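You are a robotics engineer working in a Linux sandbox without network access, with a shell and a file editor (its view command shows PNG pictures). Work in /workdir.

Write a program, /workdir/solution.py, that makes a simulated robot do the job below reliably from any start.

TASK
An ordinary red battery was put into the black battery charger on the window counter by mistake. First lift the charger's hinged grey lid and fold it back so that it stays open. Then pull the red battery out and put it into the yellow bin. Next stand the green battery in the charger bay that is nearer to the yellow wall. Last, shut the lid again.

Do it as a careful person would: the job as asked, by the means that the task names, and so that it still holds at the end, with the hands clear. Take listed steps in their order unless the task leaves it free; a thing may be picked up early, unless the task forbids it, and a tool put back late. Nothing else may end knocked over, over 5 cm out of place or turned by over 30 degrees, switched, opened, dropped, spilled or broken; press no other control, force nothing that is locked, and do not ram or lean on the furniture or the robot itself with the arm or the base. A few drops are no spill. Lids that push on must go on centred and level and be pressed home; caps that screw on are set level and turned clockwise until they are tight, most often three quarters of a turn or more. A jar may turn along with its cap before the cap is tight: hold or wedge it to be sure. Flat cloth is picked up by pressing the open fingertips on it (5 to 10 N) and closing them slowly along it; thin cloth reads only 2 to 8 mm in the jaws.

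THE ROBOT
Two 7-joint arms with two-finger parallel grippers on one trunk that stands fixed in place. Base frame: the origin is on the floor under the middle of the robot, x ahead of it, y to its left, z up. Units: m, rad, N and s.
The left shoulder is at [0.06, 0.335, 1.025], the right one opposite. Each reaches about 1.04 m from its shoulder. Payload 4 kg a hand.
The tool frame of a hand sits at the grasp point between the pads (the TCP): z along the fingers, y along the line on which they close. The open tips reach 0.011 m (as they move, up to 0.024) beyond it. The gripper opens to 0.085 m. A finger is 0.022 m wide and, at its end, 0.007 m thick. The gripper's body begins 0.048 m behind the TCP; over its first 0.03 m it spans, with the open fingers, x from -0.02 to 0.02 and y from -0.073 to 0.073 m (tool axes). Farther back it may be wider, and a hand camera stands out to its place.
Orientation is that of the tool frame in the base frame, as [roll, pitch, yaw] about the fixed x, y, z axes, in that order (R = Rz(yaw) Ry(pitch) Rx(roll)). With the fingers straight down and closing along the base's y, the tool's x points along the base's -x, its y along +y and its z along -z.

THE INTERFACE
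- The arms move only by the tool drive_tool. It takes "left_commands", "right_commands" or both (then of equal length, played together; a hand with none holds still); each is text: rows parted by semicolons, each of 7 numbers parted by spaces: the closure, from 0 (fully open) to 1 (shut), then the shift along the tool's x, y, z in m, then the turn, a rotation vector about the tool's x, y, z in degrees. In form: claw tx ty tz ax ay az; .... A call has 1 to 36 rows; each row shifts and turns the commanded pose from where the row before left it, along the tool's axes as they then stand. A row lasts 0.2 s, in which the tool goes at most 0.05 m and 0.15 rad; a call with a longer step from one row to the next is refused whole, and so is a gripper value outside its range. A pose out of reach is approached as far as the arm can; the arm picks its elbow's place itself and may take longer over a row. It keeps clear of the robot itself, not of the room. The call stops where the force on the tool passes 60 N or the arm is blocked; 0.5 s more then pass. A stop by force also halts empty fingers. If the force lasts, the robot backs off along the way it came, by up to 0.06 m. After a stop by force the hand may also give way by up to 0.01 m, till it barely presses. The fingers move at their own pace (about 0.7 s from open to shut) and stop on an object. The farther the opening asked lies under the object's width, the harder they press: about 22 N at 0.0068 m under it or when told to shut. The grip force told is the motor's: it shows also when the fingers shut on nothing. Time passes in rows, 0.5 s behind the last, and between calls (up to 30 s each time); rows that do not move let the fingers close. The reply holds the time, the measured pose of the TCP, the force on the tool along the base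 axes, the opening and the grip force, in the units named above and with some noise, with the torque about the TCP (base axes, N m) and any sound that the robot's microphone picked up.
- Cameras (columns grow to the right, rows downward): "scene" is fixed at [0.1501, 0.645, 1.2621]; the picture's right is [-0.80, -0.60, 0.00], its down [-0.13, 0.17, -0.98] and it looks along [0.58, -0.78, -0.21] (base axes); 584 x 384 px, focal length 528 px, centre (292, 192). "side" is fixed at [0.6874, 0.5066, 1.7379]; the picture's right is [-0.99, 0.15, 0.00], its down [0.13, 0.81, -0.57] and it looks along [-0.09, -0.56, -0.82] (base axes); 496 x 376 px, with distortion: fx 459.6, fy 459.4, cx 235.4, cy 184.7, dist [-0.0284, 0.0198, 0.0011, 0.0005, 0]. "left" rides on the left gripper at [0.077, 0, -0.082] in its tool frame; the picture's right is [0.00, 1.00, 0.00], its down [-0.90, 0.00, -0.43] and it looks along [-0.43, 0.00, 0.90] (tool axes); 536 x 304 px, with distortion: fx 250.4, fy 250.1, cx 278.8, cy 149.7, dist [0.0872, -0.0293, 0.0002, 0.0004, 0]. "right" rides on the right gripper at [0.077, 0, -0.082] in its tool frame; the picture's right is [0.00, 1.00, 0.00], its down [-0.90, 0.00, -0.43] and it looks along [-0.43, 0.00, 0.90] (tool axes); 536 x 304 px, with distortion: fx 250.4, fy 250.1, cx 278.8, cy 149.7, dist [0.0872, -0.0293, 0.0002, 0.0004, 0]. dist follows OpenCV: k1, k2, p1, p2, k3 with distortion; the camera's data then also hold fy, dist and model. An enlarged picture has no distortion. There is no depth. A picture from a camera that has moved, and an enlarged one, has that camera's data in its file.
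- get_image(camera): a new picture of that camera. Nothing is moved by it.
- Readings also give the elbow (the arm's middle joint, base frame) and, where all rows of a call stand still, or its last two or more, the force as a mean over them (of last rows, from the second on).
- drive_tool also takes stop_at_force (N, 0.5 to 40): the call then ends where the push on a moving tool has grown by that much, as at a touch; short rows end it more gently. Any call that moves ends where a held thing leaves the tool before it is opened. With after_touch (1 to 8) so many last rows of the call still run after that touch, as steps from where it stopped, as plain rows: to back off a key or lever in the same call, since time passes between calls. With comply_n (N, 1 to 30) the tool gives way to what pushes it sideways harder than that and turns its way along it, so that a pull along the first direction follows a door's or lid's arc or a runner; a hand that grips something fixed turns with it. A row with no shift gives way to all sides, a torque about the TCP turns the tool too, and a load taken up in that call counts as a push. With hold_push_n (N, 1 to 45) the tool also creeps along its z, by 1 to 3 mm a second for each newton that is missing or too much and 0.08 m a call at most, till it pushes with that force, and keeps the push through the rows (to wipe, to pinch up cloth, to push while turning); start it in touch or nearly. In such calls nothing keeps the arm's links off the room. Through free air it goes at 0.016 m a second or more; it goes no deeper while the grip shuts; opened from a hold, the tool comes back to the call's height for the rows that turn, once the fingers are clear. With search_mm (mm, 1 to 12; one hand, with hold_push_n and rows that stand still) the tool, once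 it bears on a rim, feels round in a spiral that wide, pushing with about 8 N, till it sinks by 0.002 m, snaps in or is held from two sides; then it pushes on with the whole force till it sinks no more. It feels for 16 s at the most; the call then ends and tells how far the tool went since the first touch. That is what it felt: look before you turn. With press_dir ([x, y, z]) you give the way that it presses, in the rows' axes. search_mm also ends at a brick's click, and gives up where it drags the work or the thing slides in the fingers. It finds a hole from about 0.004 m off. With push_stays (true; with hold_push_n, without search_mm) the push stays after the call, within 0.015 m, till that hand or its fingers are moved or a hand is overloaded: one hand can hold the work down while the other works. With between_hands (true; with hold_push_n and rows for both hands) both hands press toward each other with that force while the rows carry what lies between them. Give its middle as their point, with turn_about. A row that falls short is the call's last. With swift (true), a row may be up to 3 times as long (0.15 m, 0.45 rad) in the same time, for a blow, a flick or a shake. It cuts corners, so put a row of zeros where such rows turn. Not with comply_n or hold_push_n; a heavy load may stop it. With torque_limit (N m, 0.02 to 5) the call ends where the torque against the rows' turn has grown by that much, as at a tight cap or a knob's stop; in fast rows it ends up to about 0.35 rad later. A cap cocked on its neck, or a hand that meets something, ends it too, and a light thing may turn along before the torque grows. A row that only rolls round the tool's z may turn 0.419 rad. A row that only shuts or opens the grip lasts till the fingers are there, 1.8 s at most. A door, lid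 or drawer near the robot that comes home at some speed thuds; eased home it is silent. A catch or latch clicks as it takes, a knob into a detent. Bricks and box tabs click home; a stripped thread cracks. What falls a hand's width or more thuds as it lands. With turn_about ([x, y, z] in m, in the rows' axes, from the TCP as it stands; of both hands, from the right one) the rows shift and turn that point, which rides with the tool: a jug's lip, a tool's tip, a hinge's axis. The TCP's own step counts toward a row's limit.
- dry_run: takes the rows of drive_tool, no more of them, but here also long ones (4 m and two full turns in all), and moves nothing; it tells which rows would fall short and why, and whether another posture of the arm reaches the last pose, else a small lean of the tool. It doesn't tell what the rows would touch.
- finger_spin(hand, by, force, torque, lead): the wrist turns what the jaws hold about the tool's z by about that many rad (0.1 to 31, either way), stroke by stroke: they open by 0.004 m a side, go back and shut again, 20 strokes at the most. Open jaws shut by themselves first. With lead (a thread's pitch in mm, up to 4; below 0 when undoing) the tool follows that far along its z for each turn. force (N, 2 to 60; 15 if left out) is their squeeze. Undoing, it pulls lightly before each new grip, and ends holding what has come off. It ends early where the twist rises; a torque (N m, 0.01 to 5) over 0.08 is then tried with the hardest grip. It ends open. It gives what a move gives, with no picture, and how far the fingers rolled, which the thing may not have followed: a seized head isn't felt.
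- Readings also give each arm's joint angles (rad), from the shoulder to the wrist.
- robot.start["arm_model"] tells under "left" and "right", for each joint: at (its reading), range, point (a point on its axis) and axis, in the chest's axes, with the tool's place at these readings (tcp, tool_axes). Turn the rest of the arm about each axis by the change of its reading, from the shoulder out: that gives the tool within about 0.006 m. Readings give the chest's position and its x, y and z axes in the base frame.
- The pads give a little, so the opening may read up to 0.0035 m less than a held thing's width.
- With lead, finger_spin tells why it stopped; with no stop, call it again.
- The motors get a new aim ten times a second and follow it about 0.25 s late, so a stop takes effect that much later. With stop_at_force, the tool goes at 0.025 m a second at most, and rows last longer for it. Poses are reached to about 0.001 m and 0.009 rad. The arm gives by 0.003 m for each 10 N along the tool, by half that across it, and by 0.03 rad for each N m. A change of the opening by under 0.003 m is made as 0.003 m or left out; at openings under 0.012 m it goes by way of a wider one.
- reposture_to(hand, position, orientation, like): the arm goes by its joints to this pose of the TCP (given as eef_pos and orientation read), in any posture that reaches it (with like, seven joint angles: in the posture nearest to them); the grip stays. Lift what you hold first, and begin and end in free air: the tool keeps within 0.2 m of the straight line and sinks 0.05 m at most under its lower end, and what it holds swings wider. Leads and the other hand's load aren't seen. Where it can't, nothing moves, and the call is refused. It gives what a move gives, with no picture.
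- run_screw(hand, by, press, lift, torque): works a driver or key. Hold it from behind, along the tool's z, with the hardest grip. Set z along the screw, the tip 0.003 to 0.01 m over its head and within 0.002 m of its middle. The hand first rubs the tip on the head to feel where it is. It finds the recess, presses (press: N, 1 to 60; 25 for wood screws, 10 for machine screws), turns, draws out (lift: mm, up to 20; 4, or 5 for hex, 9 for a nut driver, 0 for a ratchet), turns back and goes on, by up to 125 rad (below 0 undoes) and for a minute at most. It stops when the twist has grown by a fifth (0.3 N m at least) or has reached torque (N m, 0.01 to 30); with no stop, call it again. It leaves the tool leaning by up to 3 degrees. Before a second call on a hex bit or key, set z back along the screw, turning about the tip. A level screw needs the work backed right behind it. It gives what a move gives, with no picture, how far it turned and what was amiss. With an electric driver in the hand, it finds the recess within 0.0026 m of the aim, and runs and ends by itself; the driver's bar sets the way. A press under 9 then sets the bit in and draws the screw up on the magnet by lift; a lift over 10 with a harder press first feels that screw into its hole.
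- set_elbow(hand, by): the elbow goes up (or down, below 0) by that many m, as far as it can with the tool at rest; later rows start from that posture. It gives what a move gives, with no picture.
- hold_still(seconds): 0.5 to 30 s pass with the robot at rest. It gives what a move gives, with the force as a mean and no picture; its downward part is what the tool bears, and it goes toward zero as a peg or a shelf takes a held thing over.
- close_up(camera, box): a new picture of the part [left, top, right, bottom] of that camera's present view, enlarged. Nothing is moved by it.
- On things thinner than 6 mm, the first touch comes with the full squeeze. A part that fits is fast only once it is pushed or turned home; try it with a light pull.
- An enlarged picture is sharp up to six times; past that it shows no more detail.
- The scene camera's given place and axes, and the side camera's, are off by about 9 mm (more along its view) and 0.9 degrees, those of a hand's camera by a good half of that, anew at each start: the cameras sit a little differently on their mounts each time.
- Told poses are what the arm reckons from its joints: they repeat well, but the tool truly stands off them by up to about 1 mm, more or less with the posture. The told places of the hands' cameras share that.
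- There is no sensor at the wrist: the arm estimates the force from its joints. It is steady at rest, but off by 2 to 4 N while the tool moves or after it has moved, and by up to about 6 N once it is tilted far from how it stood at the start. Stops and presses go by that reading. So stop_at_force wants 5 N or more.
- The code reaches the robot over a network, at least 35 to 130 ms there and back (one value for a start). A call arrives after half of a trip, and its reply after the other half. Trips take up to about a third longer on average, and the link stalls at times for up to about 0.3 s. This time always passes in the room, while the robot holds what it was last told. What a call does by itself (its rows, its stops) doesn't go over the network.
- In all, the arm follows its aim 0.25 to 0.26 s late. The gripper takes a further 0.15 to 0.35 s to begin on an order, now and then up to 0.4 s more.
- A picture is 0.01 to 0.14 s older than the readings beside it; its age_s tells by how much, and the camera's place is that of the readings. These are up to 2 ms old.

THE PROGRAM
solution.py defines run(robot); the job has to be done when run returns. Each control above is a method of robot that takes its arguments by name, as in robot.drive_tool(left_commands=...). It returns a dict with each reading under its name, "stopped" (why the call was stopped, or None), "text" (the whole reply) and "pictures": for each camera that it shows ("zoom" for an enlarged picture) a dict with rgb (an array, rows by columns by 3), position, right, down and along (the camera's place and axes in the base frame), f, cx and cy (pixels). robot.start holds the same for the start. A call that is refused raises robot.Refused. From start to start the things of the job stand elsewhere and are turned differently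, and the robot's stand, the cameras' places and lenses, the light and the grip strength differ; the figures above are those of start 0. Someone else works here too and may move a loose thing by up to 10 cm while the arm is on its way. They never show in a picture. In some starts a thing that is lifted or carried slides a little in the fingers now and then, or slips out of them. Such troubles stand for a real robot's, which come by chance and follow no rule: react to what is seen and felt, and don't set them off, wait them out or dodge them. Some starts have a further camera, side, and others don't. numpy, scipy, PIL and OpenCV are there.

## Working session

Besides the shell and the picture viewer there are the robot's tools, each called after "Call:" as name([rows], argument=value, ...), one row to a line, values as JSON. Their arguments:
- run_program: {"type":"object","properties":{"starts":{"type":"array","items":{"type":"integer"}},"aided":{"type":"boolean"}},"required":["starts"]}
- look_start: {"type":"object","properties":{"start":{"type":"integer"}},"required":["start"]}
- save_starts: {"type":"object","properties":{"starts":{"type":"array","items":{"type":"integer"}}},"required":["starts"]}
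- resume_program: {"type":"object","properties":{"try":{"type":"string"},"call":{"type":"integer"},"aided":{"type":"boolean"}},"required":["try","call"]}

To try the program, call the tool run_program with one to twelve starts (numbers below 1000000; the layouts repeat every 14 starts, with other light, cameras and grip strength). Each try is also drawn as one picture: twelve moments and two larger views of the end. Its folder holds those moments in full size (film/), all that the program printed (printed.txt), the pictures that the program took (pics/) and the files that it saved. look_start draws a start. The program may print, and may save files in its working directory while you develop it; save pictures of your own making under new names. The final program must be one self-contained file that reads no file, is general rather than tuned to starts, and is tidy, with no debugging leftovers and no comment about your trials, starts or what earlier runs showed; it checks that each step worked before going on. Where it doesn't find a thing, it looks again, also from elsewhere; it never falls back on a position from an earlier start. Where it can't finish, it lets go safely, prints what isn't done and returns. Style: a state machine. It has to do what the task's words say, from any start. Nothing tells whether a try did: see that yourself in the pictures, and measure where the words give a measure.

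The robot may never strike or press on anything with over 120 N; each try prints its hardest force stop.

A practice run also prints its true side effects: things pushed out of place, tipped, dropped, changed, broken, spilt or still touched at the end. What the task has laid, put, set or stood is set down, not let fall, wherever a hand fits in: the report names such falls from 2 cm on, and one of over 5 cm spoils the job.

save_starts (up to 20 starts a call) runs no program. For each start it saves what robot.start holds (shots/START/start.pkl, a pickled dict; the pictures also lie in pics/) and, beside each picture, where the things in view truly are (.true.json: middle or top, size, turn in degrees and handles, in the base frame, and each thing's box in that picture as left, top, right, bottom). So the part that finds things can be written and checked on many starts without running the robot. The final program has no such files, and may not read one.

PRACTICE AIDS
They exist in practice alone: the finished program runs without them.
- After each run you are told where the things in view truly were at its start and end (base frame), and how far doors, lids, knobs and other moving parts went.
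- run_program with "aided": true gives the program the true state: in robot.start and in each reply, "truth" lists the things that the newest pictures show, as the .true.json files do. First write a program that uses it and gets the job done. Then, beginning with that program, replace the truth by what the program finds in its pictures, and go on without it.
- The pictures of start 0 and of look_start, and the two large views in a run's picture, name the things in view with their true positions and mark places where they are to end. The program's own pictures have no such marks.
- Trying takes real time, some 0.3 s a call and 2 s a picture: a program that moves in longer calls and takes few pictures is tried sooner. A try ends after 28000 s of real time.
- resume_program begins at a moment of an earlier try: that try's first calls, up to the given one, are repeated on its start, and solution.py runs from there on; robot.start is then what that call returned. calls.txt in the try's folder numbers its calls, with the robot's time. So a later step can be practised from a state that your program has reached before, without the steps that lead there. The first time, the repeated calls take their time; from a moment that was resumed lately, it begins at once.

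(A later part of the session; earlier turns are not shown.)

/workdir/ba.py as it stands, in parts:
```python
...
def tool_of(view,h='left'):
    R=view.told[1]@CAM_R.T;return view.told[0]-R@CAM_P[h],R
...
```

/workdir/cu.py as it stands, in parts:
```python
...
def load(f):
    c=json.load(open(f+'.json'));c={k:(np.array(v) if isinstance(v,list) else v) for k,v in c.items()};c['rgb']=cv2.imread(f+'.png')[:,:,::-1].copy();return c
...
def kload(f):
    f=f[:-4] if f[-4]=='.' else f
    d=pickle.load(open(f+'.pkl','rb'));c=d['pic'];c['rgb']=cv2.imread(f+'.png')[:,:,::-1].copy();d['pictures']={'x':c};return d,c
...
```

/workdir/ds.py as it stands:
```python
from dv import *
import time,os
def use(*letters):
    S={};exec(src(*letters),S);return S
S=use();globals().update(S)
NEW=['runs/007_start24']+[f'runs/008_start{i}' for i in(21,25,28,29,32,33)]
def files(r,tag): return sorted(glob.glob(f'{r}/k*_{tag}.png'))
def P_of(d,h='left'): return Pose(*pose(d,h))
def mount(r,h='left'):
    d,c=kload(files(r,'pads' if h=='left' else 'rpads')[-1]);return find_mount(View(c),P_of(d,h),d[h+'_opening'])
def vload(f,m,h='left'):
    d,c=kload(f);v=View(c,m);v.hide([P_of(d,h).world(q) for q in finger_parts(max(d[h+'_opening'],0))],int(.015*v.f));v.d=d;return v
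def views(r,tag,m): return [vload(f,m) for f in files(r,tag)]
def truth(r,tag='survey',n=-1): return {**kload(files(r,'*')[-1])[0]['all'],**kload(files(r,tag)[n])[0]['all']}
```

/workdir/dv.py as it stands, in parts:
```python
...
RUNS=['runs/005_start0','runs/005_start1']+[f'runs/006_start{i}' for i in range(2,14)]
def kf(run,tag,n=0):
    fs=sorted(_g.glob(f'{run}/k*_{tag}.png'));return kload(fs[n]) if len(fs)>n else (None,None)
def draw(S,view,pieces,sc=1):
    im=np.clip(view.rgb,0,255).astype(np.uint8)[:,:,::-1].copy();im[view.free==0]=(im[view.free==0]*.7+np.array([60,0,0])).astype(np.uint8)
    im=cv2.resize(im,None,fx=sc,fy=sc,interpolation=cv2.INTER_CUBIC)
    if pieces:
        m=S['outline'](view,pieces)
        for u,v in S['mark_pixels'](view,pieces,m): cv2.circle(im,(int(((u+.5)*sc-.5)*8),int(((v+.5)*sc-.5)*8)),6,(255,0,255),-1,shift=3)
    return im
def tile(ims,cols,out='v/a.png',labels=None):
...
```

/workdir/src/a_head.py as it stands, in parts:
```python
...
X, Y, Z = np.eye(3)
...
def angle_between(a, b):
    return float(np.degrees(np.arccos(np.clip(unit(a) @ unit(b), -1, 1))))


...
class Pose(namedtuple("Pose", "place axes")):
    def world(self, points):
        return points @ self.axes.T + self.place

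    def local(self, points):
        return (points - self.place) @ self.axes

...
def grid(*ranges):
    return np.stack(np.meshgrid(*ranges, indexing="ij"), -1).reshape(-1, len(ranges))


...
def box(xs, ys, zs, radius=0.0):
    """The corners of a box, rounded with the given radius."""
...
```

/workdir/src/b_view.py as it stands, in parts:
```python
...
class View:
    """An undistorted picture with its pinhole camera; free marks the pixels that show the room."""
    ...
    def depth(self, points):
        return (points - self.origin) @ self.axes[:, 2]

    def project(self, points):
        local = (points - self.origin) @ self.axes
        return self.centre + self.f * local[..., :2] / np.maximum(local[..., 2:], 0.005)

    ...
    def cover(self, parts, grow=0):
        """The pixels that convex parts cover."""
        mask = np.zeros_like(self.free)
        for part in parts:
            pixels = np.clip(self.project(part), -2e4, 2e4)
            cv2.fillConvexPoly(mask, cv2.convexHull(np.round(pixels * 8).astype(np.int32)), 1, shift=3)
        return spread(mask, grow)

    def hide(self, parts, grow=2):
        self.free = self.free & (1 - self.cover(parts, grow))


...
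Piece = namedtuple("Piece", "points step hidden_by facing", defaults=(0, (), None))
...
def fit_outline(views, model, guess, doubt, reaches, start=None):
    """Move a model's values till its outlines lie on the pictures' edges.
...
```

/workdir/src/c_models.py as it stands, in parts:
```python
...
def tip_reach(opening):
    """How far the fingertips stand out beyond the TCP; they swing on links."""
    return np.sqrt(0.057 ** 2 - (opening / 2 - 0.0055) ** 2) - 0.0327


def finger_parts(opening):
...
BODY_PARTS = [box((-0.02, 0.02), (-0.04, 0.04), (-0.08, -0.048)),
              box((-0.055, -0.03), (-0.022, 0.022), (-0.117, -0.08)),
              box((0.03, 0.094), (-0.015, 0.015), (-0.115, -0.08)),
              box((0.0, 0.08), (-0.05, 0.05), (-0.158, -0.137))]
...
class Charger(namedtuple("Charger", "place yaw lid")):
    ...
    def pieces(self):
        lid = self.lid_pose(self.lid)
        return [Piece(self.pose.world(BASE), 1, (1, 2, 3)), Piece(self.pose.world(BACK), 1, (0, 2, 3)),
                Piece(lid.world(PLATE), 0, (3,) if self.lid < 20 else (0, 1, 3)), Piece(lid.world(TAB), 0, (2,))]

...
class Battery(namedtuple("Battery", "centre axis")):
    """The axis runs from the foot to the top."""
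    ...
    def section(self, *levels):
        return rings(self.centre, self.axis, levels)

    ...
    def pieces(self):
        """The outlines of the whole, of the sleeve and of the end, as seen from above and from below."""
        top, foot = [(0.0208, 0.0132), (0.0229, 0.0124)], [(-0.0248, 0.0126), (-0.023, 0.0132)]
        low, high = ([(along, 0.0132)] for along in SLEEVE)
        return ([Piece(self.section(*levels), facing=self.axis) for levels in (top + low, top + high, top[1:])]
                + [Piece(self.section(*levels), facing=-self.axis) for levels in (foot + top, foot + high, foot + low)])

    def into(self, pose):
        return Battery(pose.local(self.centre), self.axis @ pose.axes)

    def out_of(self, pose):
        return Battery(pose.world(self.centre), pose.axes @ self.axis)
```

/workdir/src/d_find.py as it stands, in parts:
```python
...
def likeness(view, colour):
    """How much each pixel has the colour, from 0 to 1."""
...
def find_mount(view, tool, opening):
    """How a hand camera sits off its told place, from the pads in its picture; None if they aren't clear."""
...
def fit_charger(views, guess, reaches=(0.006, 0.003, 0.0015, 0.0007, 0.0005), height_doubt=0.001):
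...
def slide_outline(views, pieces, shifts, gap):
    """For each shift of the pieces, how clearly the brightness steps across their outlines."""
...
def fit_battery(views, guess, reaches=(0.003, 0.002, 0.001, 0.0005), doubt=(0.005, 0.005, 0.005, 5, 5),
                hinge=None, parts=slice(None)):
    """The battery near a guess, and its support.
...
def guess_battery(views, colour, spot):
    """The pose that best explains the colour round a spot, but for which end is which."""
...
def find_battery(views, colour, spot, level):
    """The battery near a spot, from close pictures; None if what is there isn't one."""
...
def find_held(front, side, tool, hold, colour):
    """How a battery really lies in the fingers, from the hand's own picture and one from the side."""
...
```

```bash
cd /workdir && cat cu.py | head -40; cat >> ds.py <<'EOF'
def mount2(r,h='left'):
    fs=[f for f in files(r,'getready') if kload(f)[0]['camera']==h];d,c=kload(fs[-1]);return find_mount(View(c),P_of(d,h),d[h+'_opening'])
def K(r,*ns): return [glob.glob(f'{r}/k{n:03d}_*.png')[0] for n in ns]
EOF
cat > t20.py <<'EOF'
from ds import *
ims=[]
for r,ns,spot in(('runs/010_start21',(27,28),[0.792,0.294,0.895]),('runs/010_start24',(27,28,29),[0.732,0.222,0.895])):
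    m=mount2(r);vs=[vload(f,m) for f in K(r,*ns)];spot=np.array(spot)
    around = spot + box(*[(-0.02, 0.02)] * 3)
    print([(likeness(view,'green') * view.cover([around]) * view.free).sum() * (view.depth(spot) / view.f) ** 2 for view in vs],[v.origin.round(2) for v in vs])
    g=guess_battery(vs,'green',spot);print(g,vs[0].d['all']['rechargeable battery']['centre'])
    print(find_battery(vs,'green',spot,.88))
    ims+=[draw(S,v,g.pieces()) for v in vs]
tile(ims,3)
EOF
python3 t20.py; grep -n -A22 "battery green None" runs/010_start21/log.txt | head -40 | cut -c1-150
```

```text
import json,cv2,numpy as np
def load(f):
    c=json.load(open(f+'.json'));c={k:(np.array(v) if isinstance(v,list) else v) for k,v in c.items()};c['rgb']=cv2.imread(f+'.png')[:,:,::-1].copy();return c
def K(c): return np.array([[c['f'],0,c['cx']],[0,c.get('fy',c['f']),c['cy']],[0,0,1.]])
def D(c): return np.array(c.get('dist',np.zeros(5)),float)
def ray(c,uv):
    n=cv2.undistortPoints(np.array(uv,float).reshape(-1,1,2),K(c),D(c)).reshape(-1,2)
    return n[:,:1]*c['right']+n[:,1:]*c['down']+c['along']
def onz(c,uv,z):
    d=ray(c,uv);return c['position']+d*((z-c['position'][2])/d[:,2:])
def proj(c,P):
    d=(np.array(P,float).reshape(-1,3)-c['position'])@np.array([c['right'],c['down'],c['along']]).T
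    return cv2.projectPoints(d,np.zeros(3),np.zeros(3),K(c),D(c))[0].reshape(-1,2)
import pickle,glob
from scipy.spatial.transform import Rotation as Rot
np.set_printoptions(precision=4,suppress=True,linewidth=200)
def kload(f):
    f=f[:-4] if f[-4]=='.' else f
    d=pickle.load(open(f+'.pkl','rb'));c=d['pic'];c['rgb']=cv2.imread(f+'.png')[:,:,::-1].copy();d['pictures']={'x':c};return d,c
def pose(d,h='left'): return np.array(d[h+'_eef_pos']),Rot.from_euler('xyz',d[h+'_orientation']).as_matrix()
[np.float64(0.0003269736691854908), np.float64(0.00033973211224200945)] [array([0.63, 0.2 , 1.12]), array([0.66, 0.4 , 1.14])]
Battery(centre=array([0.7888, 0.2974, 0.881 ]), axis=array([-0.9659,  0.2588,  0.    ])) [0.796, 0.295, 0.905]
None
[np.float64(0.0003222619664148711), np.float64(1.2426531648015533e-05), np.float64(1.5209249479158926e-05)] [array([0.6 , 0.06, 1.18]), array([0.66, 0.18, 1.23]), array([0.69, 0.26, 1.23])]
Battery(centre=array([0.74  , 0.23  , 0.8944]), axis=array([0., 0., 1.])) [0.736, 0.224, 0.905]
None
142:   battery green None 
143-   dry 'every row is in reach'
144-118.2 takegreen l [0.6458 0.2111 1.0208] t55 h30 F[1.2, 0.3, 0.1] o0.0851 g0.1 q[ 0.2  0.6 -0.5  1.7  1.5  1.1 -2.1] e[0.27 0.28 1.39]   
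145-      err [-0.6  0.1  0.8] [ 0.2 -0.   0.2]
146-   dry 'every row is in reach'
147-122.2 takegreen l [0.6737 0.3958 1.0337] t50 h-40 F[1.2, -0.6, 2.0] o0.0851 g0.0 q[-1.1  1.3 -1.8  1.5  1.1  0.9  0.2] e[0.22 0.7  1.15]   
148-      err [ 0.6  0.7 -0.4] [-0.3  0.1  0. ]
149-      sup bat0.17 bat0.21
150-   dry 'every row is in reach'
151-126.5 takegreen l [0.6475 0.1636 1.0685] t50 h40 F[0.5, 1.2, -1.8] o0.0851 g0.1 q[ 0.4  0.6 -0.4  1.4  1.1  1.3 -1.8] e[0.28 0.24 1.37]   
152-      err [-0.3 -0.8 -1.6] [ 0.2  0.1 -0.2]
153-   dry 'every row is in reach'
154-128.6 takegreen l [0.6112 0.2656 1.0697] t50 h0 F[-1.1, -0.9, -1.3] o0.0851 g0.1 q[-0.3  0.2 -0.6  2.   1.2  0.3 -1.3] e[0.13 0.36 1.44]   
155-      err [-0.7  0.6 -0.4] [ 0.  -0.4  0.4]
156-   dry 'every row is in reach'
157-131.1 takegreen l [0.6499 0.3647 1.0707] t50 h-40 F[-2.2, -1.5, 0.7] o0.0851 g0.0 q[-1.2  1.  -1.7  1.6  0.8  0.8  0.3] e[0.19 0.66 1.25]   
158-      err [ 0.8 -0.4  0.6] [-0.1  0.  -0.2]
159-   dry 'every row is in reach'
160-134.6 takegreen l [0.6298 0.1347 1.106 ] t50 h40 F[2.5, 1.2, -1.6] o0.0851 g0.0 q[ 0.5  0.6 -0.4  1.3  1.1  1.4 -1.8] e[0.26 0.22 1.38]   
161-      err [-0.   0.3 -0.1] [-0.1  0.   0.3]
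162-   dry 'every row is in reach'
163-137.3 takegreen l [0.5948 0.2339 1.1057] t50 h0 F[-0.6, -0.2, 1.6] o0.0851 g0.1 q[-0.2  0.1 -0.5  1.9  0.9  0.4 -1. ] e[0.1  0.34 1.44]   
164-      err [ 0.9 -1.1 -0.4] [ 0.3  0.2 -0.1]
--
229:   battery green None 
230-   dry 'every row is in reach'
231-190.8 takegreen l [0.6835 0.166  1.0206] t55 h50 F[2.9, 0.6, -3.0] o0.0851 g0.1 q[ 0.4  0.9 -0.6  1.2  1.4  1.6 -2. ] e[0.35 0.22 1.3 ]   
232-      err [-0.  -0.2  0.6] [ 0.  -0.1  0.1]
233-   dry 'every row is in reach'
234-192.2 takegreen l [0.6472 0.164  1.07  ] t50 h40 F[1.4, 0.6, -2.4] o0.0851 g0.1 q[ 0.3  0.6 -0.7  1.4  1.3  1.4 -1.9] e[0.3  0.26 1.36]   
235-      err [-0.6 -0.4 -0.1] [ 0.  -0.1 -0.4]
236-   dry 'every row is in reach'
237-194.3 takegreen l [0.6125 0.2655 1.0701] t50 h1 F[1.0, -0.1, 0.2] o0.0851 g0.1 q[-0.6  0.3 -1.   2.   1.3  0.4 -1.4] e[0.14 0.39 1.43]   
238-      err [ 0.6  0.5 -0. ] [ 0.3 -0.1  0.3]
239-   dry 'every row is in reach'
240-197.3 takegreen l [0.6487 0.3642 1.0698] t50 h-40 F[-0.4, 1.7, 0.9] o0.0851 g0.0 q[-1.1  1.2 -1.9  1.6  1.1  1.   0.1] e[0.22 0.69 1.18]   
241-      err [-0.4 -0.9 -0.3] [-0.3  0.4  0.1]
242-   dry 'every row is in reach'
243-200.4 takegreen l [0.6293 0.1351 1.1059] t50 h40 F[2.7, 1.6, -1.8] o0.0851 g0.1 q[ 0.4  0.6 -0.5  1.3  1.2  1.5 -1.8] e[0.27 0.24 1.37]   
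244-      err [-0.5  0.7 -0.2] [ 0.1 -0.3  0.1]
```

```bash
cd /workdir && cat t8.py; ls runs/010_start21 | grep standgreen | grep png | tr '\n' ' '; ls runs/010_start24 | grep standgreen | grep png | tr '\n' ' '; ls runs/009_start4 | grep standgreen | grep png | tr '\n' ' '; ls runs/008_start25 | grep png | sed -E 's/k[0-9]+_//' | uniq -c | tr '\n' ' '
```

```text
from ds import *
import ba
M=pickle.load(open('m1.pkl','rb'));G='rechargeable battery';ims=[]
def V(r,tag,w,h='left',m=None,n=0):
    d,c=kf(r,tag,n);v=View(c,M[r] if m is None else m);v.tool=Pose(*ba.tool_of(v,h));v.hide([v.tool.world(q) for q in finger_parts(w)],int(.012*v.f));v.T={**kf(r,'red')[0]['all'],**d['all']};return v
def CT(v): return Charger(np.array(v.T['battery charger']['centre'])-[0,0,.044],v.T['battery charger']['yaw']+90,v.T['battery charger lid']['now'])
rng=np.random.default_rng(0)
for r in RUNS:
    if r[-2:] in('10','t0'): continue
    d,c=kf(r,'rightover');v=View(c);mr=find_mount(v,Pose(*ba.tool_of(v,'right')),.0853)
    if mr is None: print('nomount');continue
    F=V(r,'overz',.0256);Sd=V(r,'rightoverz',.085,'right',mr);Sd.hide([F.tool.world(q) for q in finger_parts(.0256)],4)
    Fo=V(r,'over',.0256);Fo.hide([Battery(np.array(F.T[G]['centre']),Z).points()],6);So=V(r,'rightover',.085,'right',mr);So.hide([F.tool.world(q) for q in finger_parts(.0256)+BODY_PARTS]+[Battery(np.array(F.T[G]['centre']),Z).points()],4)
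    cl,_=fit_charger([Fo],CT(F));cr,sr=fit_charger([So,Sd],cl,height_doubt=.003);print(r[-2:],((cl.place-cr.place)*1000).round(1),round(sr,2),end=' ')
    b0,s0=fit_battery([Sd],Battery(np.array(F.T[G]['centre']),Z),doubt=(.003,.003,.003,5,.3),hinge=F.tool.axes[:,1]);print('side only',np.degrees(b0.axis[:2]).round(1),round(s0,2),end=' ')
    Sd.origin=Sd.origin+cl.place-cr.place
    h,sup=find_held(F,Sd,F.tool,hold_high(45),'green');b=h.out_of(F.tool)
    print(((b.centre-F.T[G]['centre'])*1000).round(1),np.degrees(b.axis[:2]).round(1),F.T[G]['tilt'],round(sup,2))
    if r[-2:] in('t6','t8','11'): ims+=[draw(S,F,b.pieces()),draw(S,Sd,b.pieces())]
tile(ims,2)
k075_standgreen.png k076_standgreen.png k077_standgreen.png k078_standgreen.png k079_standgreen.png k080_standgreen.png k081_standgreen.png k082_standgreen.png k083_standgreen.png k084_standgreen.png k085_standgreen.png k086_standgreen.png k087_standgreen.png k088_standgreen.png k089_standgreen.png k090_standgreen.png k091_standgreen.png k092_standgreen.png k093_standgreen.png k094_standgreen.png k095_standgreen.png k096_standgreen.png k097_standgreen.png k088_standgreen.png k089_standgreen.png k090_standgreen.png k091_standgreen.png k092_standgreen.png k093_standgreen.png k094_standgreen.png k095_standgreen.png k096_standgreen.png k097_standgreen.png k098_standgreen.png k099_standgreen.png k100_standgreen.png k101_standgreen.png k102_standgreen.png k103_standgreen.png k104_standgreen.png k105_standgreen.png k106_standgreen.png k107_standgreen.png k108_standgreen.png k109_standgreen.png k110_standgreen.png k111_standgreen.png k112_standgreen.png k113_standgreen.png k114_standgreen.png k115_standgreen.png k116_standgreen.png k117_standgreen.png k118_standgreen.png k119_standgreen.png k120_standgreen.png k121_standgreen.png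 k122_standgreen.png k123_standgreen.png k124_standgreen.png k125_standgreen.png k126_standgreen.png k032_standgreen.png k033_standgreen.png k034_standgreen.png k035_standgreen.png k036_standgreen.png k037_standgreen.png k038_standgreen.png       1 film.png       2 rpads.png       2 pads.png      10 survey.png       6 standing.png       1 pick.png       6 lostred.png       6 lyingred.png       1 pick.png       6 lostgreen.png       6 lyinggreen.png 
```

```bash
cd /workdir && cat > t21.py <<'EOF'
from ds import *
G='rechargeable battery'
def sets(r):
    fs=files(r,'standgreen');cams=[kload(f)[0]['camera'][0] for f in fs]
    return [fs[i:i+4] for i in range(len(fs)-3) if cams[i:i+4]==list('lrlr')and(i==0 or cams[i-1:i+1]!=list('rl') or True) and 'dist' in kload(fs[i])[1]]
def prep(r,fs,ml,mr):
    d=kload(fs[2])[0];tool=P_of(d);rt=P_of(d,'right');o=d['left_opening'];T=d['all']
    tb=Battery(np.array(T[G]['centre']),Z)
    fing=[tool.world(q) for q in finger_parts(o)];blob=tb.section((-.028,.016),(.028,.016))
    def V(f,m,hid):
        v=View(kload(f)[1],m);v.hide(hid,int(.013*v.f));return v
    full=V(fs[0],ml,fing+[blob]);wide=V(fs[1],mr,fing+[blob]+[rt.world(q) for q in finger_parts(d['right_opening'])]+[tool.world(q) for q in BODY_PARTS])
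    return tool,T,full,wide,V(fs[2],ml,fing),V(fs[3],mr,fing)
if __name__=='__main__':
  ims=[]
  for r in('runs/009_start4','runs/010_start21','runs/010_start24'):
    ml,mr=mount2(r),mount2(r,'right');print(r,ml,mr)
    for n,fs in enumerate(sets(r)):
        tool,T,full,wide,front,side=prep(r,fs,ml,mr)
        ct=Charger(np.array(T['battery charger']['centre'])-[0,0,.044],T['battery charger']['yaw']+90,99.)
        cl,_=fit_charger([full],ct);cr,sr=fit_charger([wide],cl,height_doubt=.003)
        tb=Battery(np.array(T[G]['centre']),Z)
        side.origin=side.origin+cl.place-cr.place
        h,s=find_held(front,side,tool,tb.into(tool),'green');b=h.out_of(tool)
        b0,s0=fit_battery([side],tb,doubt=(.003,.003,.003,5,.3),hinge=tool.axes[:,1])
        b1,s1=fit_battery([front],tb,doubt=(.003,.003,.003,5,.3),hinge=tool.axes[:,1])
        print(n,'cl-cr',((cl.place-cr.place)*1000).round(1),'tilt',round(angle_between(tool.axes[:,2],-Z),1),'truth',T[G]['tilt'],'both',np.degrees(b.axis[:2]).round(1),round(s,2),'side',np.degrees(b0.axis[:2]).round(1),round(s0,2),'front',np.degrees(b1.axis[:2]).round(1),round(s1,2))
        if n==0: ims+=[draw(S,front,b0.pieces(),1.2),draw(S,side,b0.pieces(),1.2)]
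  tile(ims,2)
EOF
python3 t21.py
```

```text
runs/009_start4 [ 0.001   0.005   0.0024 -0.0011 -0.0012 -0.0052] [-0.0098  0.0049  0.0027  0.0004 -0.0031  0.0036]
0 cl-cr [-3.6 -3.   1. ] tilt 45.1 truth 1 both [ 3.1 -0.5] 0.74 side [-0.4  0.1] 1.0 front [-0.9  0.1] 0.94
runs/010_start21 [0.0029 0.0037 0.0041 0.003  0.0012 0.0044] [-0.001  -0.0006  0.0111  0.0037 -0.0021 -0.0006]
0 cl-cr [-3.7 -2.8  3.1] tilt 40.3 truth 1 both [ 3.1 -0.6] 0.9 side [-0.3  0.1] 1.0 front [ 3.1 -0.5] 0.96
1 cl-cr [-3.1 -2.8  2.7] tilt 43.6 truth 4 both [-0.4  0.1] 0.91 side [-3.4  0.6] 0.97 front [ 1.6 -0.3] 0.96
2 cl-cr [-3.4 -2.8  3. ] tilt 43.1 truth 3 both [ 0.2 -0. ] 0.9 side [-0.9  0.2] 0.85 front [ 2.4 -0.4] 0.96
3 cl-cr [-3.2 -2.3  3. ] tilt 43.0 truth 3 both [-0.1  0. ] 0.91 side [-2.8  0.5] 0.97 front [-0.2  0. ] 0.99
4 cl-cr [-3.3 -2.6  2.9] tilt 42.8 truth 3 both [ 0.3 -0.1] 0.88 side [-2.7  0.5] 0.96 front [ 0.1 -0. ] 0.95
runs/010_start24 [ 0.0007  0.0025 -0.0065  0.002   0.0004 -0.0028] [-0.002   0.0054  0.0068  0.0023  0.0003  0.0003]
0 cl-cr [-4.9 -4.7  2.2] tilt 45.3 truth 0 both [ 0.1 -0.1] 0.63 side [ 0.4 -0.1] 1.0 front [ 0.2 -0.1] 0.89
1 cl-cr [-4.1 -4.4  2.1] tilt 52.0 truth 7 both [-6.3  1.1] 0.75 side [-3.2  0.6] 0.77 front [-6.4  1.1] 0.88
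2 cl-cr [-4.3 -5.1  2. ] tilt 49.6 truth 5 both [ 1.9 -0.3] 0.64 side [-3.6  0.6] 0.84 front [-4.1  0.7] 0.9
3 cl-cr [-4.4 -4.7  2. ] tilt 49.7 truth 5 both [ 1.5 -0.3] 0.64 side [-2.5  0.5] 0.84 front [-4.8  0.8] 0.92
4 cl-cr [-3.8 -4.8  2. ] tilt 51.3 truth 6 both [-1.1  0.2] 0.69 side [-4.1  0.7] 0.81 front [-6.4  1.1] 0.93
5 cl-cr [-4.5 -4.7  2.1] tilt 50.3 truth 5 both [ 0.5 -0.1] 0.62 side [-2.3  0.4] 0.72 front [-4.9  0.9] 0.89
6 cl-cr [-4.5 -4.9  2.1] tilt 50.9 truth 6 both [-0.5  0.1] 0.63 side [-3.   0.5] 0.74 front [-5.7  0.9] 0.92
7 cl-cr [-4.4 -4.9  1.9] tilt 50.1 truth 5 both [ 0.6 -0.1] 0.63 side [-2.1  0.4] 0.74 front [-4.9  0.8] 0.89
8 cl-cr [-4.5 -4.9  2.3] tilt 45.3 truth 0 both [-0.4  0.1] 0.66 side [-0.2  0. ] 1.0 front [-0.4  0.1] 0.9
```

View /workdir/v/a.png

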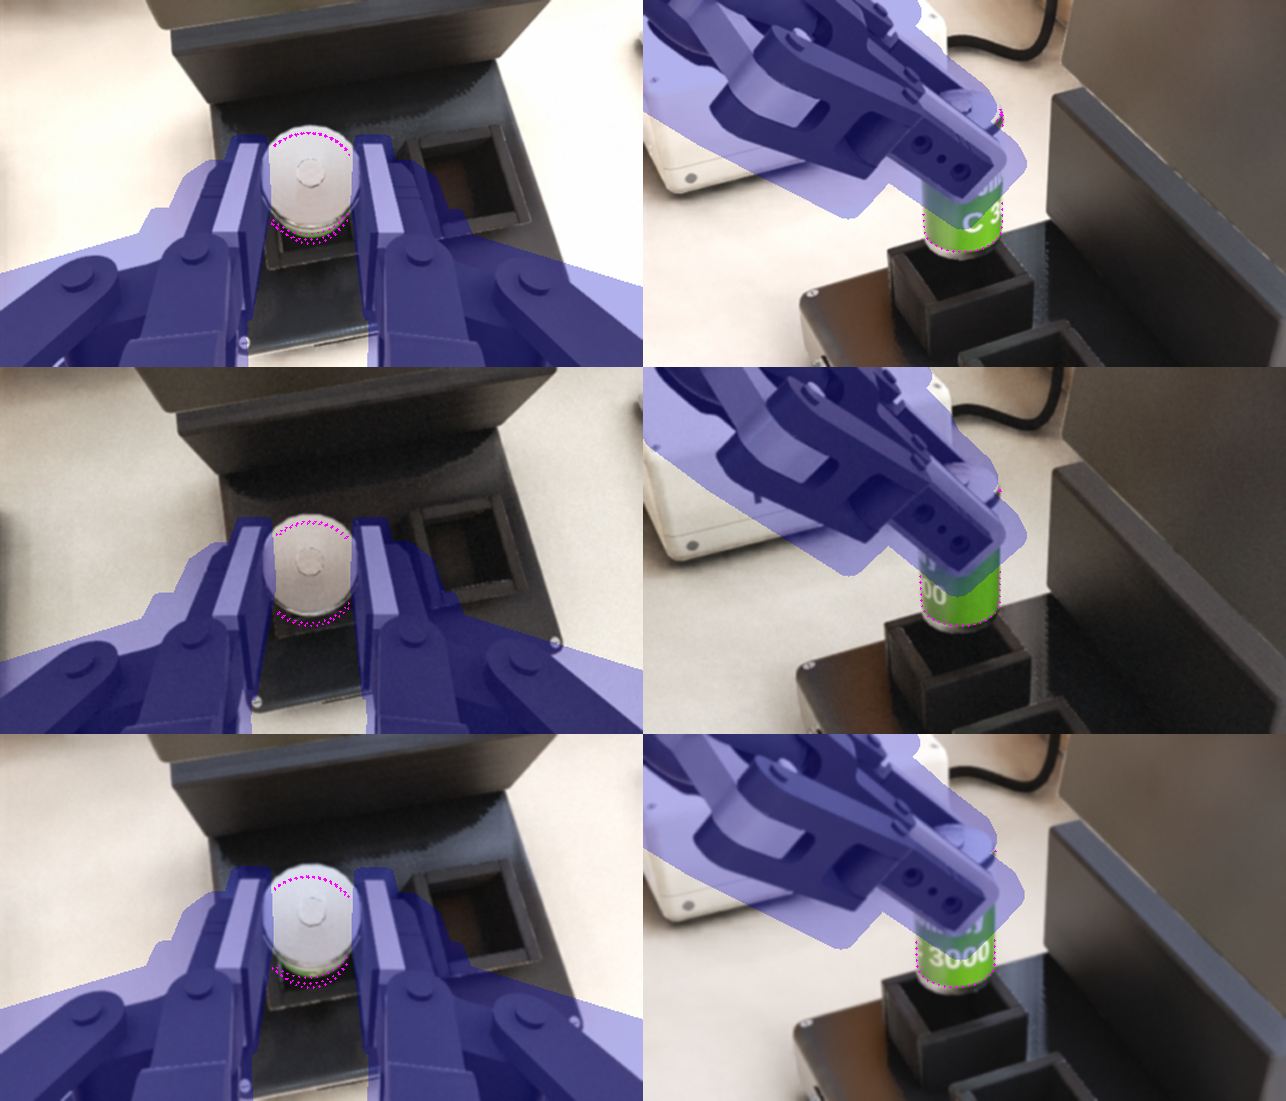

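```bash
cd /workdir && cat > t22.py <<'EOF'
from t21 import *
ims=[]
for r,ns in(('runs/010_start21',(2,)),('runs/010_start24',(1,3,7))):
    ml,mr=mount2(r),mount2(r,'right')
    for n in ns:
        tool,T,full,wide,front,side=prep(r,sets(r)[n],ml,mr)
        tb=Battery(np.array(T[G]['centre']),Z)
        b0,s0=fit_battery([side],tb,doubt=(.003,.003,.003,5,.3),hinge=tool.axes[:,1])
        im=draw(S,side,b0.pieces(),2.5);u,v=(side.project(tb.centre)*2.5).astype(int);ims.append(im[v-250:v+230,u-160:u+160]);print(side.f,side.depth(tb.centre),front.f,front.depth(tb.centre))
tile(ims,4)
EOF
python3 t22.py
```

```text
931.9 0.3567543087958338 352.4 0.12914208950829328
945.4 0.36463478728780974 419.8 0.1405678080722559
945.4 0.36647741883714646 404.6 0.14078287277362578
939.1 0.3637792109519299 413.2 0.1405539434271081
```

View /workdir/v/a.png

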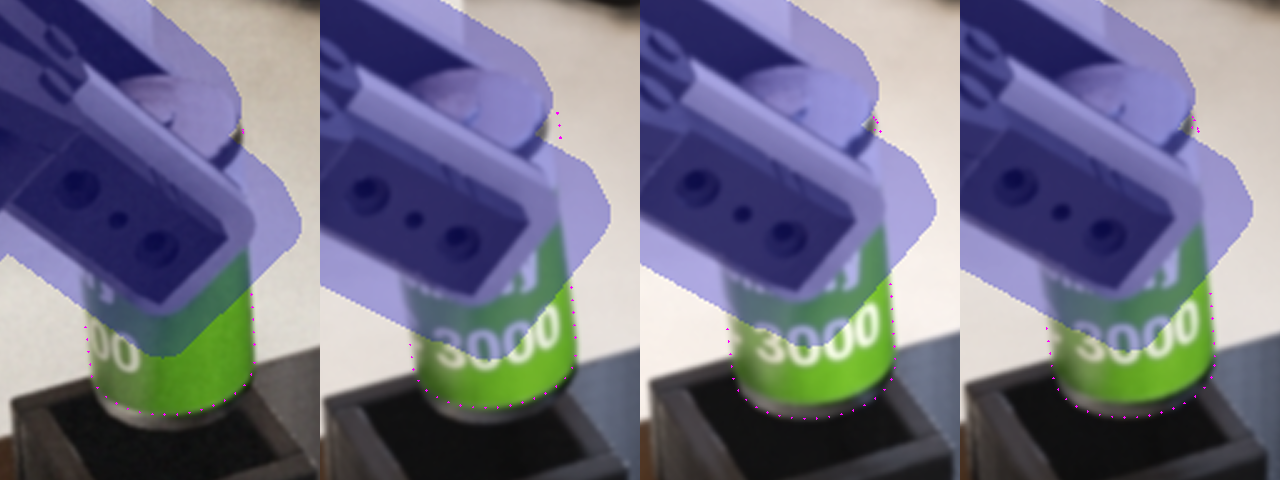

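```bash
cd /workdir && cat > t23.py <<'EOF'
from t21 import *
def near_pad(tool,o,side=-1):
    tip=tip_reach(o)
    return tool.world(box((-0.0116,0.0116),side*(o/2+np.array([0.0002,0.0072])),(tip-0.0375,tip),0.002))
ims=[]
for r,ns in(('runs/009_start4',(0,)),('runs/010_start21',(2,)),('runs/010_start24',(1,8))):
    ml,mr=mount2(r),mount2(r,'right')
    for n in ns:
        fs=sets(r)[n];tool,T,full,wide,front,side=prep(r,fs,ml,mr);d=kload(fs[3])[0]
        side=View(kload(fs[3])[1],mr);o=d['left_opening']
        s=np.sign(tool.local(side.origin)[1]);pad=near_pad(tool,o,s)
        sh=grid(*[np.arange(-.006,.0061,.0005)]*2,[0.])@side.axes.T
        sc=slide_outline([side],[Piece(pad,1)],sh,.001);st=sh[sc.argmax()]@side.axes
        fit=fit_outline([side],lambda v:[Piece(pad+side.axes@v,1)],[0,0,0],[.004,.004,.001],(.0012,.0008,.0005),start=st)
        print(s,st,fit)
        side.origin=side.origin-side.axes@fit.values
        im=draw(S,side,[Piece(pad,1)],3);u,v=(side.project(pad.mean(0))*3).astype(int);ims.append(im[v-200:v+330,u-250:u+250])
tile(ims,2)
EOF
python3 t23.py
```

```text
1.0 [-0.005  0.001 -0.   ] Fit(values=array([-0.0051,  0.0015,  0.    ]), support=0.49206349206349204, count=63)
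1.0 [-0.006   0.0025 -0.    ] Fit(values=array([-0.0056,  0.0028,  0.    ]), support=0.49206349206349204, count=63)
1.0 [-0.0025 -0.004   0.    ] Fit(values=array([-0.0028, -0.0032,  0.    ]), support=0.53125, count=64)
1.0 [-0.0015 -0.0035  0.    ] Fit(values=array([-0.0016, -0.0039, -0.0001]), support=0.38095238095238093, count=63)
```

View /workdir/v/a.png

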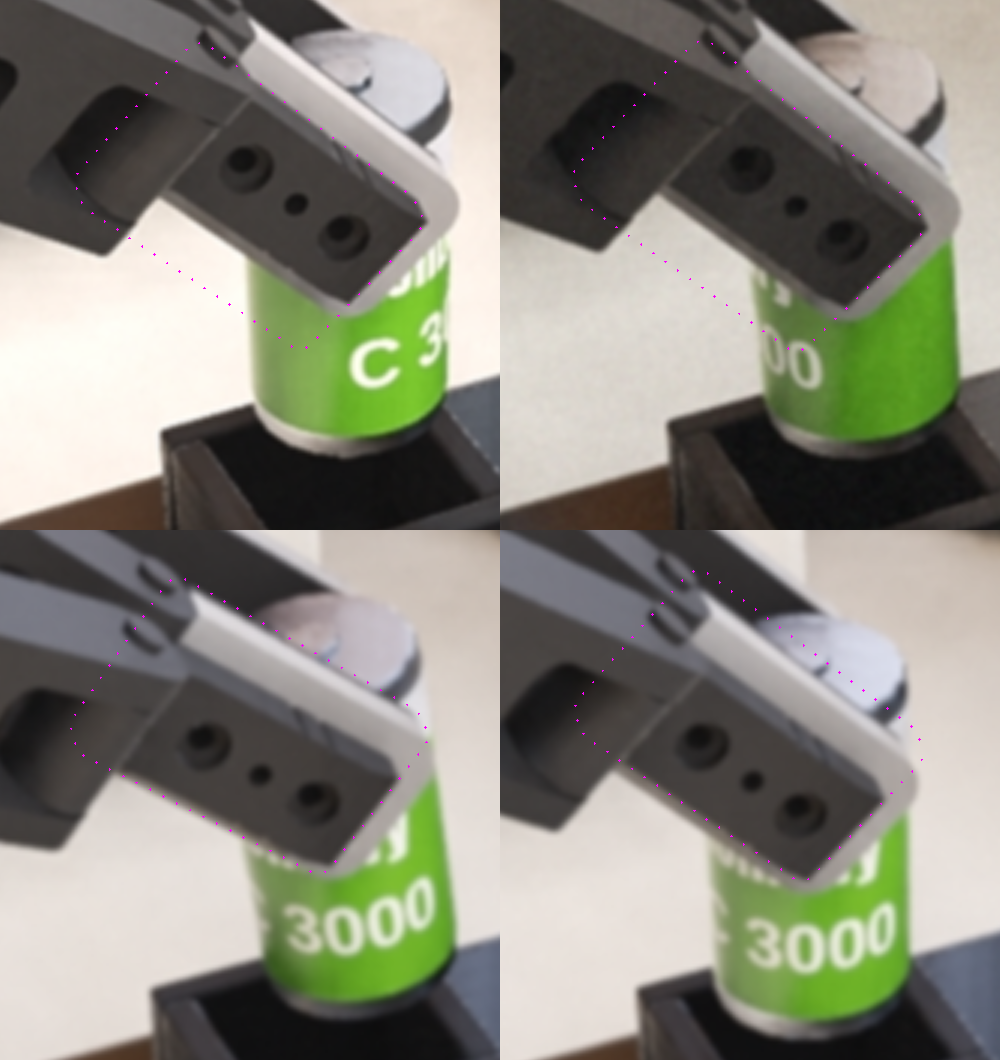

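```bash
cd /workdir && cat > t23.py <<'EOF'
from t21 import *
import ba,sys
def plate(o,side,end=0.003,half=0.0075):
    tip=tip_reach(o);i=o/2
    return np.vstack([box((-half,half),side*(i+np.array([0.007,0.0095])),(tip-0.05,tip-end)),box((-half,half),side*(i+np.array([0.007,0.0135])),(tip-0.05,tip-0.014))])
def cases():
    out=[]
    for r in('runs/009_start4','runs/010_start21','runs/010_start24'):
        ml,mr=mount2(r),mount2(r,'right');t0=None
        for n,fs in enumerate(sets(r)):
            d=kload(fs[2])[0];tool=P_of(d);T=d['all']
            if t0 is None or T[G]['tilt']==0: t0=Z@tool.axes
            out.append((f'{r[-2:]}.{n}',tool,d['left_opening'],T,(kload(fs[2])[1],ml),(kload(fs[3])[1],mr),tool.axes@t0))
    M=pickle.load(open('m1.pkl','rb'))
    for r in RUNS:
        if r[-2:] in('10','t0'): continue
        d,c=kf(r,'rightover');v=View(c);mr=find_mount(v,Pose(*ba.tool_of(v,'right')),.0853)
        if mr is None: continue
        d,c=kf(r,'overz');tool=Pose(*ba.tool_of(View(c),'left'));T={**kf(r,'red')[0]['all'],**d['all']}
        out.append((r[-2:],tool,.0256,T,(c,M[r]),(kf(r,'rightoverz')[1],mr),Z))
    return out
def register(side,tool,o):
    s=np.sign(tool.local(side.origin)[1]);pl=tool.world(plate(o,s))
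    sh=grid(*[np.arange(-.006,.0061,.0005)]*2,[0.])
    free=side.free;tip=tip_reach(o)
    side.free=side.cover([tool.world(box((-.02,.02),(0,s*.03),(tip-.024,tip+.015)))])
    sc=slide_outline([side],[Piece(pl,1)],sh@side.axes.T,.0008);st=sh[sc.argmax()]
    fit=fit_outline([side],lambda v:[Piece(pl+side.axes@v,1)],[0,0,0],[.004,.004,.001],(.001,.0007,.0005),start=st)
    side.origin=side.origin-side.axes@fit.values;side.free=free
    return s,pl,fit
if __name__=='__main__':
  C=cases();pickle.dump([(a,tuple(b),*c) for a,b,*c in C],open('held.pkl','wb'));ims=[]
  for name,tool,o,T,F,Sd,ax in C:
    side=View(*Sd);s,pl,fit=register(side,tool,o);print(name,(fit.values*1000).round(1),round(fit.support,2),fit.count)
    if name in('t4.0','21.2','24.1','24.8','t6','11'):
        tip=tip_reach(o);pad=tool.world(box((-0.011,0.011),s*(o/2+np.array([0.0002,0.007])),(tip-0.0375,tip),0.002))
        k=2.6*940/side.f;im=draw(S,side,[Piece(pl,1),Piece(pad)],k);u,v=(side.project(pad.mean(0))*k).astype(int);ims.append(im[max(v-180,0):v+300,u-210:u+210])
  tile(ims,3)
EOF
python3 t23.py
```

```text
t4.0 [-1.2 -2.1 -0.1] 0.67 39
21.0 [-1.8 -0.1 -0.1] 0.53 40
21.1 [-1.6 -0.6 -0.1] 0.9 40
21.2 [-1.6 -0.6 -0.1] 0.65 40
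21.3 [-1.3 -0.2 -0.1] 0.68 41
21.4 [-1.5 -1.1 -0.1] 0.64 39
24.0 [-2.9 -1.6 -0.1] 0.95 38
24.1 [-2.8 -2.2  0.1] 0.97 38
24.2 [-2.4 -1.1 -0. ] 0.97 39
24.3 [-2.6 -1.2  0. ] 0.97 39
24.4 [-2.8 -1.2  0.1] 0.95 39
24.5 [-2.9 -2.1 -0. ] 0.97 38
24.6 [-2.7 -1.4  0. ] 0.97 38
24.7 [-2.4 -1.9 -0. ] 0.97 38
24.8 [-2.9 -1.9 -0.1] 0.95 37
t1 [-0.8 -1.5 -0.1] 0.65 48
t2 [-1.2 -2.4 -0. ] 0.65 46
t3 [-1.9 -2.6  0. ] 0.67 46
t4 [-0.7 -0.8  0. ] 0.62 48
t5 [-1.8 -2.4 -0.1] 0.77 47
t6 [ 0.5 -4.3 -0. ] 0.65 46
t7 [-1.6 -0.9 -0.1] 0.9 48
t8 [-3.8 -1.9 -0.1] 0.8 45
t9 [-2.   1.2 -0. ] 0.79 48
11 [-3.4 -0.3 -0.1] 0.79 48
12 [-2.9 -1.  -0.1] 0.91 46
13 [-2.  -2.7 -0. ] 0.67 46
```

View /workdir/v/a.png

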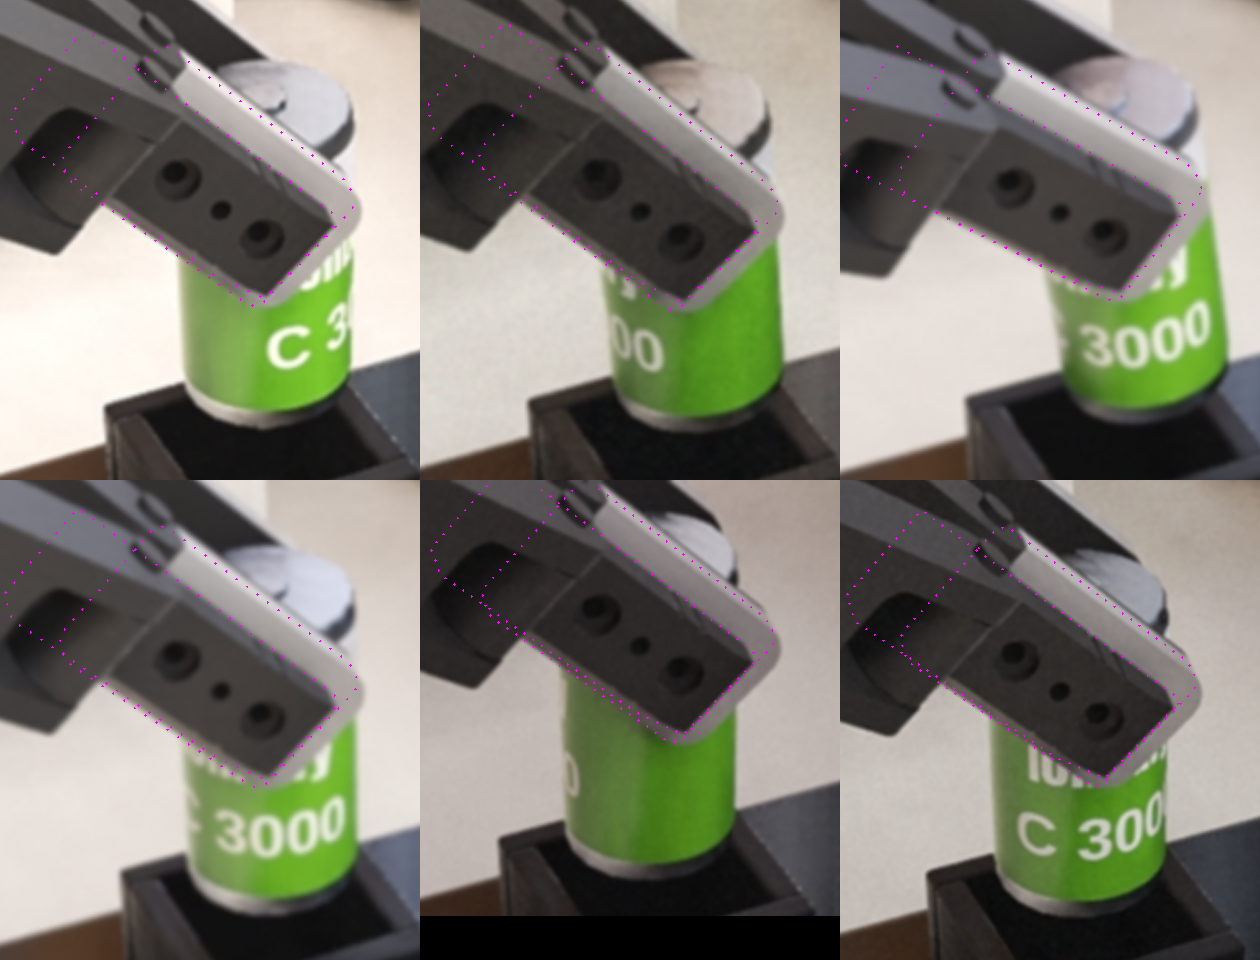

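```bash
cd /workdir && cat > t24.py <<'EOF'
from t21 import *
C=[(a,Pose(*b),*c) for a,b,*c in pickle.load(open('held.pkl','rb'))]
def parts(o,s,end=.0045,half=.0075,th=.0025,xo=0):
    tip=tip_reach(o);i=o/2
    return [np.vstack([box((-half+xo,half+xo),s*(i+np.array([0.007,0.007+th])),(tip-0.05,tip-end)),box((-half+xo,half+xo),s*(i+np.array([0.007,0.0135])),(tip-0.05,tip-0.014))]),
            box((-0.0114,0.0114),s*(o/2+np.array([0.0002,0.007])),(tip-0.05,tip),0.002)]
R=[]
for name,tool,o,T,F,Sd,ax in C:
    side=View(*Sd);s=np.sign(tool.local(side.origin)[1]);tip=tip_reach(o);pl=tool.world(parts(o,s)[0])
    sh=grid(*[np.arange(-.006,.0061,.0005)]*2,[0.])
    side.free=side.cover([tool.world(box((-.02,.02),(0,s*.03),(tip-.024,tip+.015)))])
    sc=slide_outline([side],[Piece(pl,1)],sh@side.axes.T,.0008);st=sh[sc.argmax()]
    def model(v):
        a,b=parts(o,s,*v[3:]);return [Piece(tool.world(a)+side.axes@v[:3],1),Piece(tool.world(b)+side.axes@v[:3],0,(0,))]
    g=[.0045,.0075,.0025,0]
    fit=fit_outline([side],model,[0,0,0]+g,[.004,.004,.001,.001,.001,.001,.001],(.001,.0007,.0005,.0005),start=[*st]+g);R.append(fit.values)
    print(name,(fit.values*1000).round(1),round(fit.support,2),fit.count)
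print(np.median(R,0)*1000)
EOF
python3 t24.py
```

```text
t4.0 [ 0.8 -1.2  0.2  5.2  7.   2.1  0.1] 0.89 84
21.0 [-1.  -1.   0.1  3.5  7.9  3.3 -0.8] 0.9 86
21.1 [ 0.2  0.3  0.2  5.   7.7  2.1 -0.5] 0.84 85
21.2 [-0.7 -0.4  0.2  4.2  7.8  2.7 -0.6] 0.79 85
21.3 [ 0.5  0.6  0.2  5.   7.8  2.1 -0.7] 0.78 87
21.4 [-0.6 -0.8  0.2  4.2  7.8  2.7 -0.6] 0.79 84
24.0 [-0.8 -0.9 -0.   5.1  7.7  2.1 -0.8] 0.84 83
24.1 [-1.6 -2.1  0.2  4.3  7.4  2.6 -0.4] 0.82 80
24.2 [-0.2 -0.5  0.1  5.1  7.5  2.  -0.6] 0.83 83
24.3 [-0.4 -0.6  0.2  5.2  7.4  2.  -0.5] 0.86 83
24.4 [-0.5 -0.6  0.   5.2  7.4  2.  -0.6] 0.85 84
24.5 [-0.7 -1.3  0.2  5.2  7.4  1.9 -0.4] 0.91 81
24.6 [-1.5 -1.3  0.2  4.3  7.4  2.6 -0.5] 0.83 81
24.7 [-0.2 -1.2  0.1  5.2  7.5  2.  -0.5] 0.89 82
24.8 [-0.7 -1.3 -0.   5.1  7.7  2.1 -0.8] 0.81 81
t1 [-0.7 -1.8  0.2  3.5  7.8  3.3 -0.5] 0.9 100
t2 [ 1.  -1.3  0.2  5.4  7.   2.   0. ] 0.89 99
t3 [ 0.2 -1.4  0.2  5.4  7.1  2.   0.1] 0.9 100
t4 [1.3 0.2 0.2 5.3 7.  2.1 0. ] 0.88 105
t5 [-1.8 -2.8  0.1  3.5  7.1  3.6  0.1] 0.96 97
t6 [ 0.6 -4.6 -0.   3.5  7.1  3.5  0.1] 0.94 97
t7 [-1.4 -1.3  0.2  3.5  7.8  3.3 -0.6] 0.89 100
t8 [-1.6 -1.  -0.2  5.3  7.7  1.9 -0.8] 0.88 97
t9 [-1.9  0.8  0.1  3.4  7.   3.4  0.2] 0.9 99
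11 [-3.4 -0.7  0.2  3.4  7.8  3.4 -0.5] 0.92 96
12 [-2.9 -1.3  0.2  3.4  7.8  3.3 -0.4] 0.91 97
13 [ 0.1 -1.6  0.2  5.4  7.1  2.   0.2] 0.9 101
[-0.653  -1.2036  0.1567  5.0325  7.4673  2.0945 -0.4975]
```

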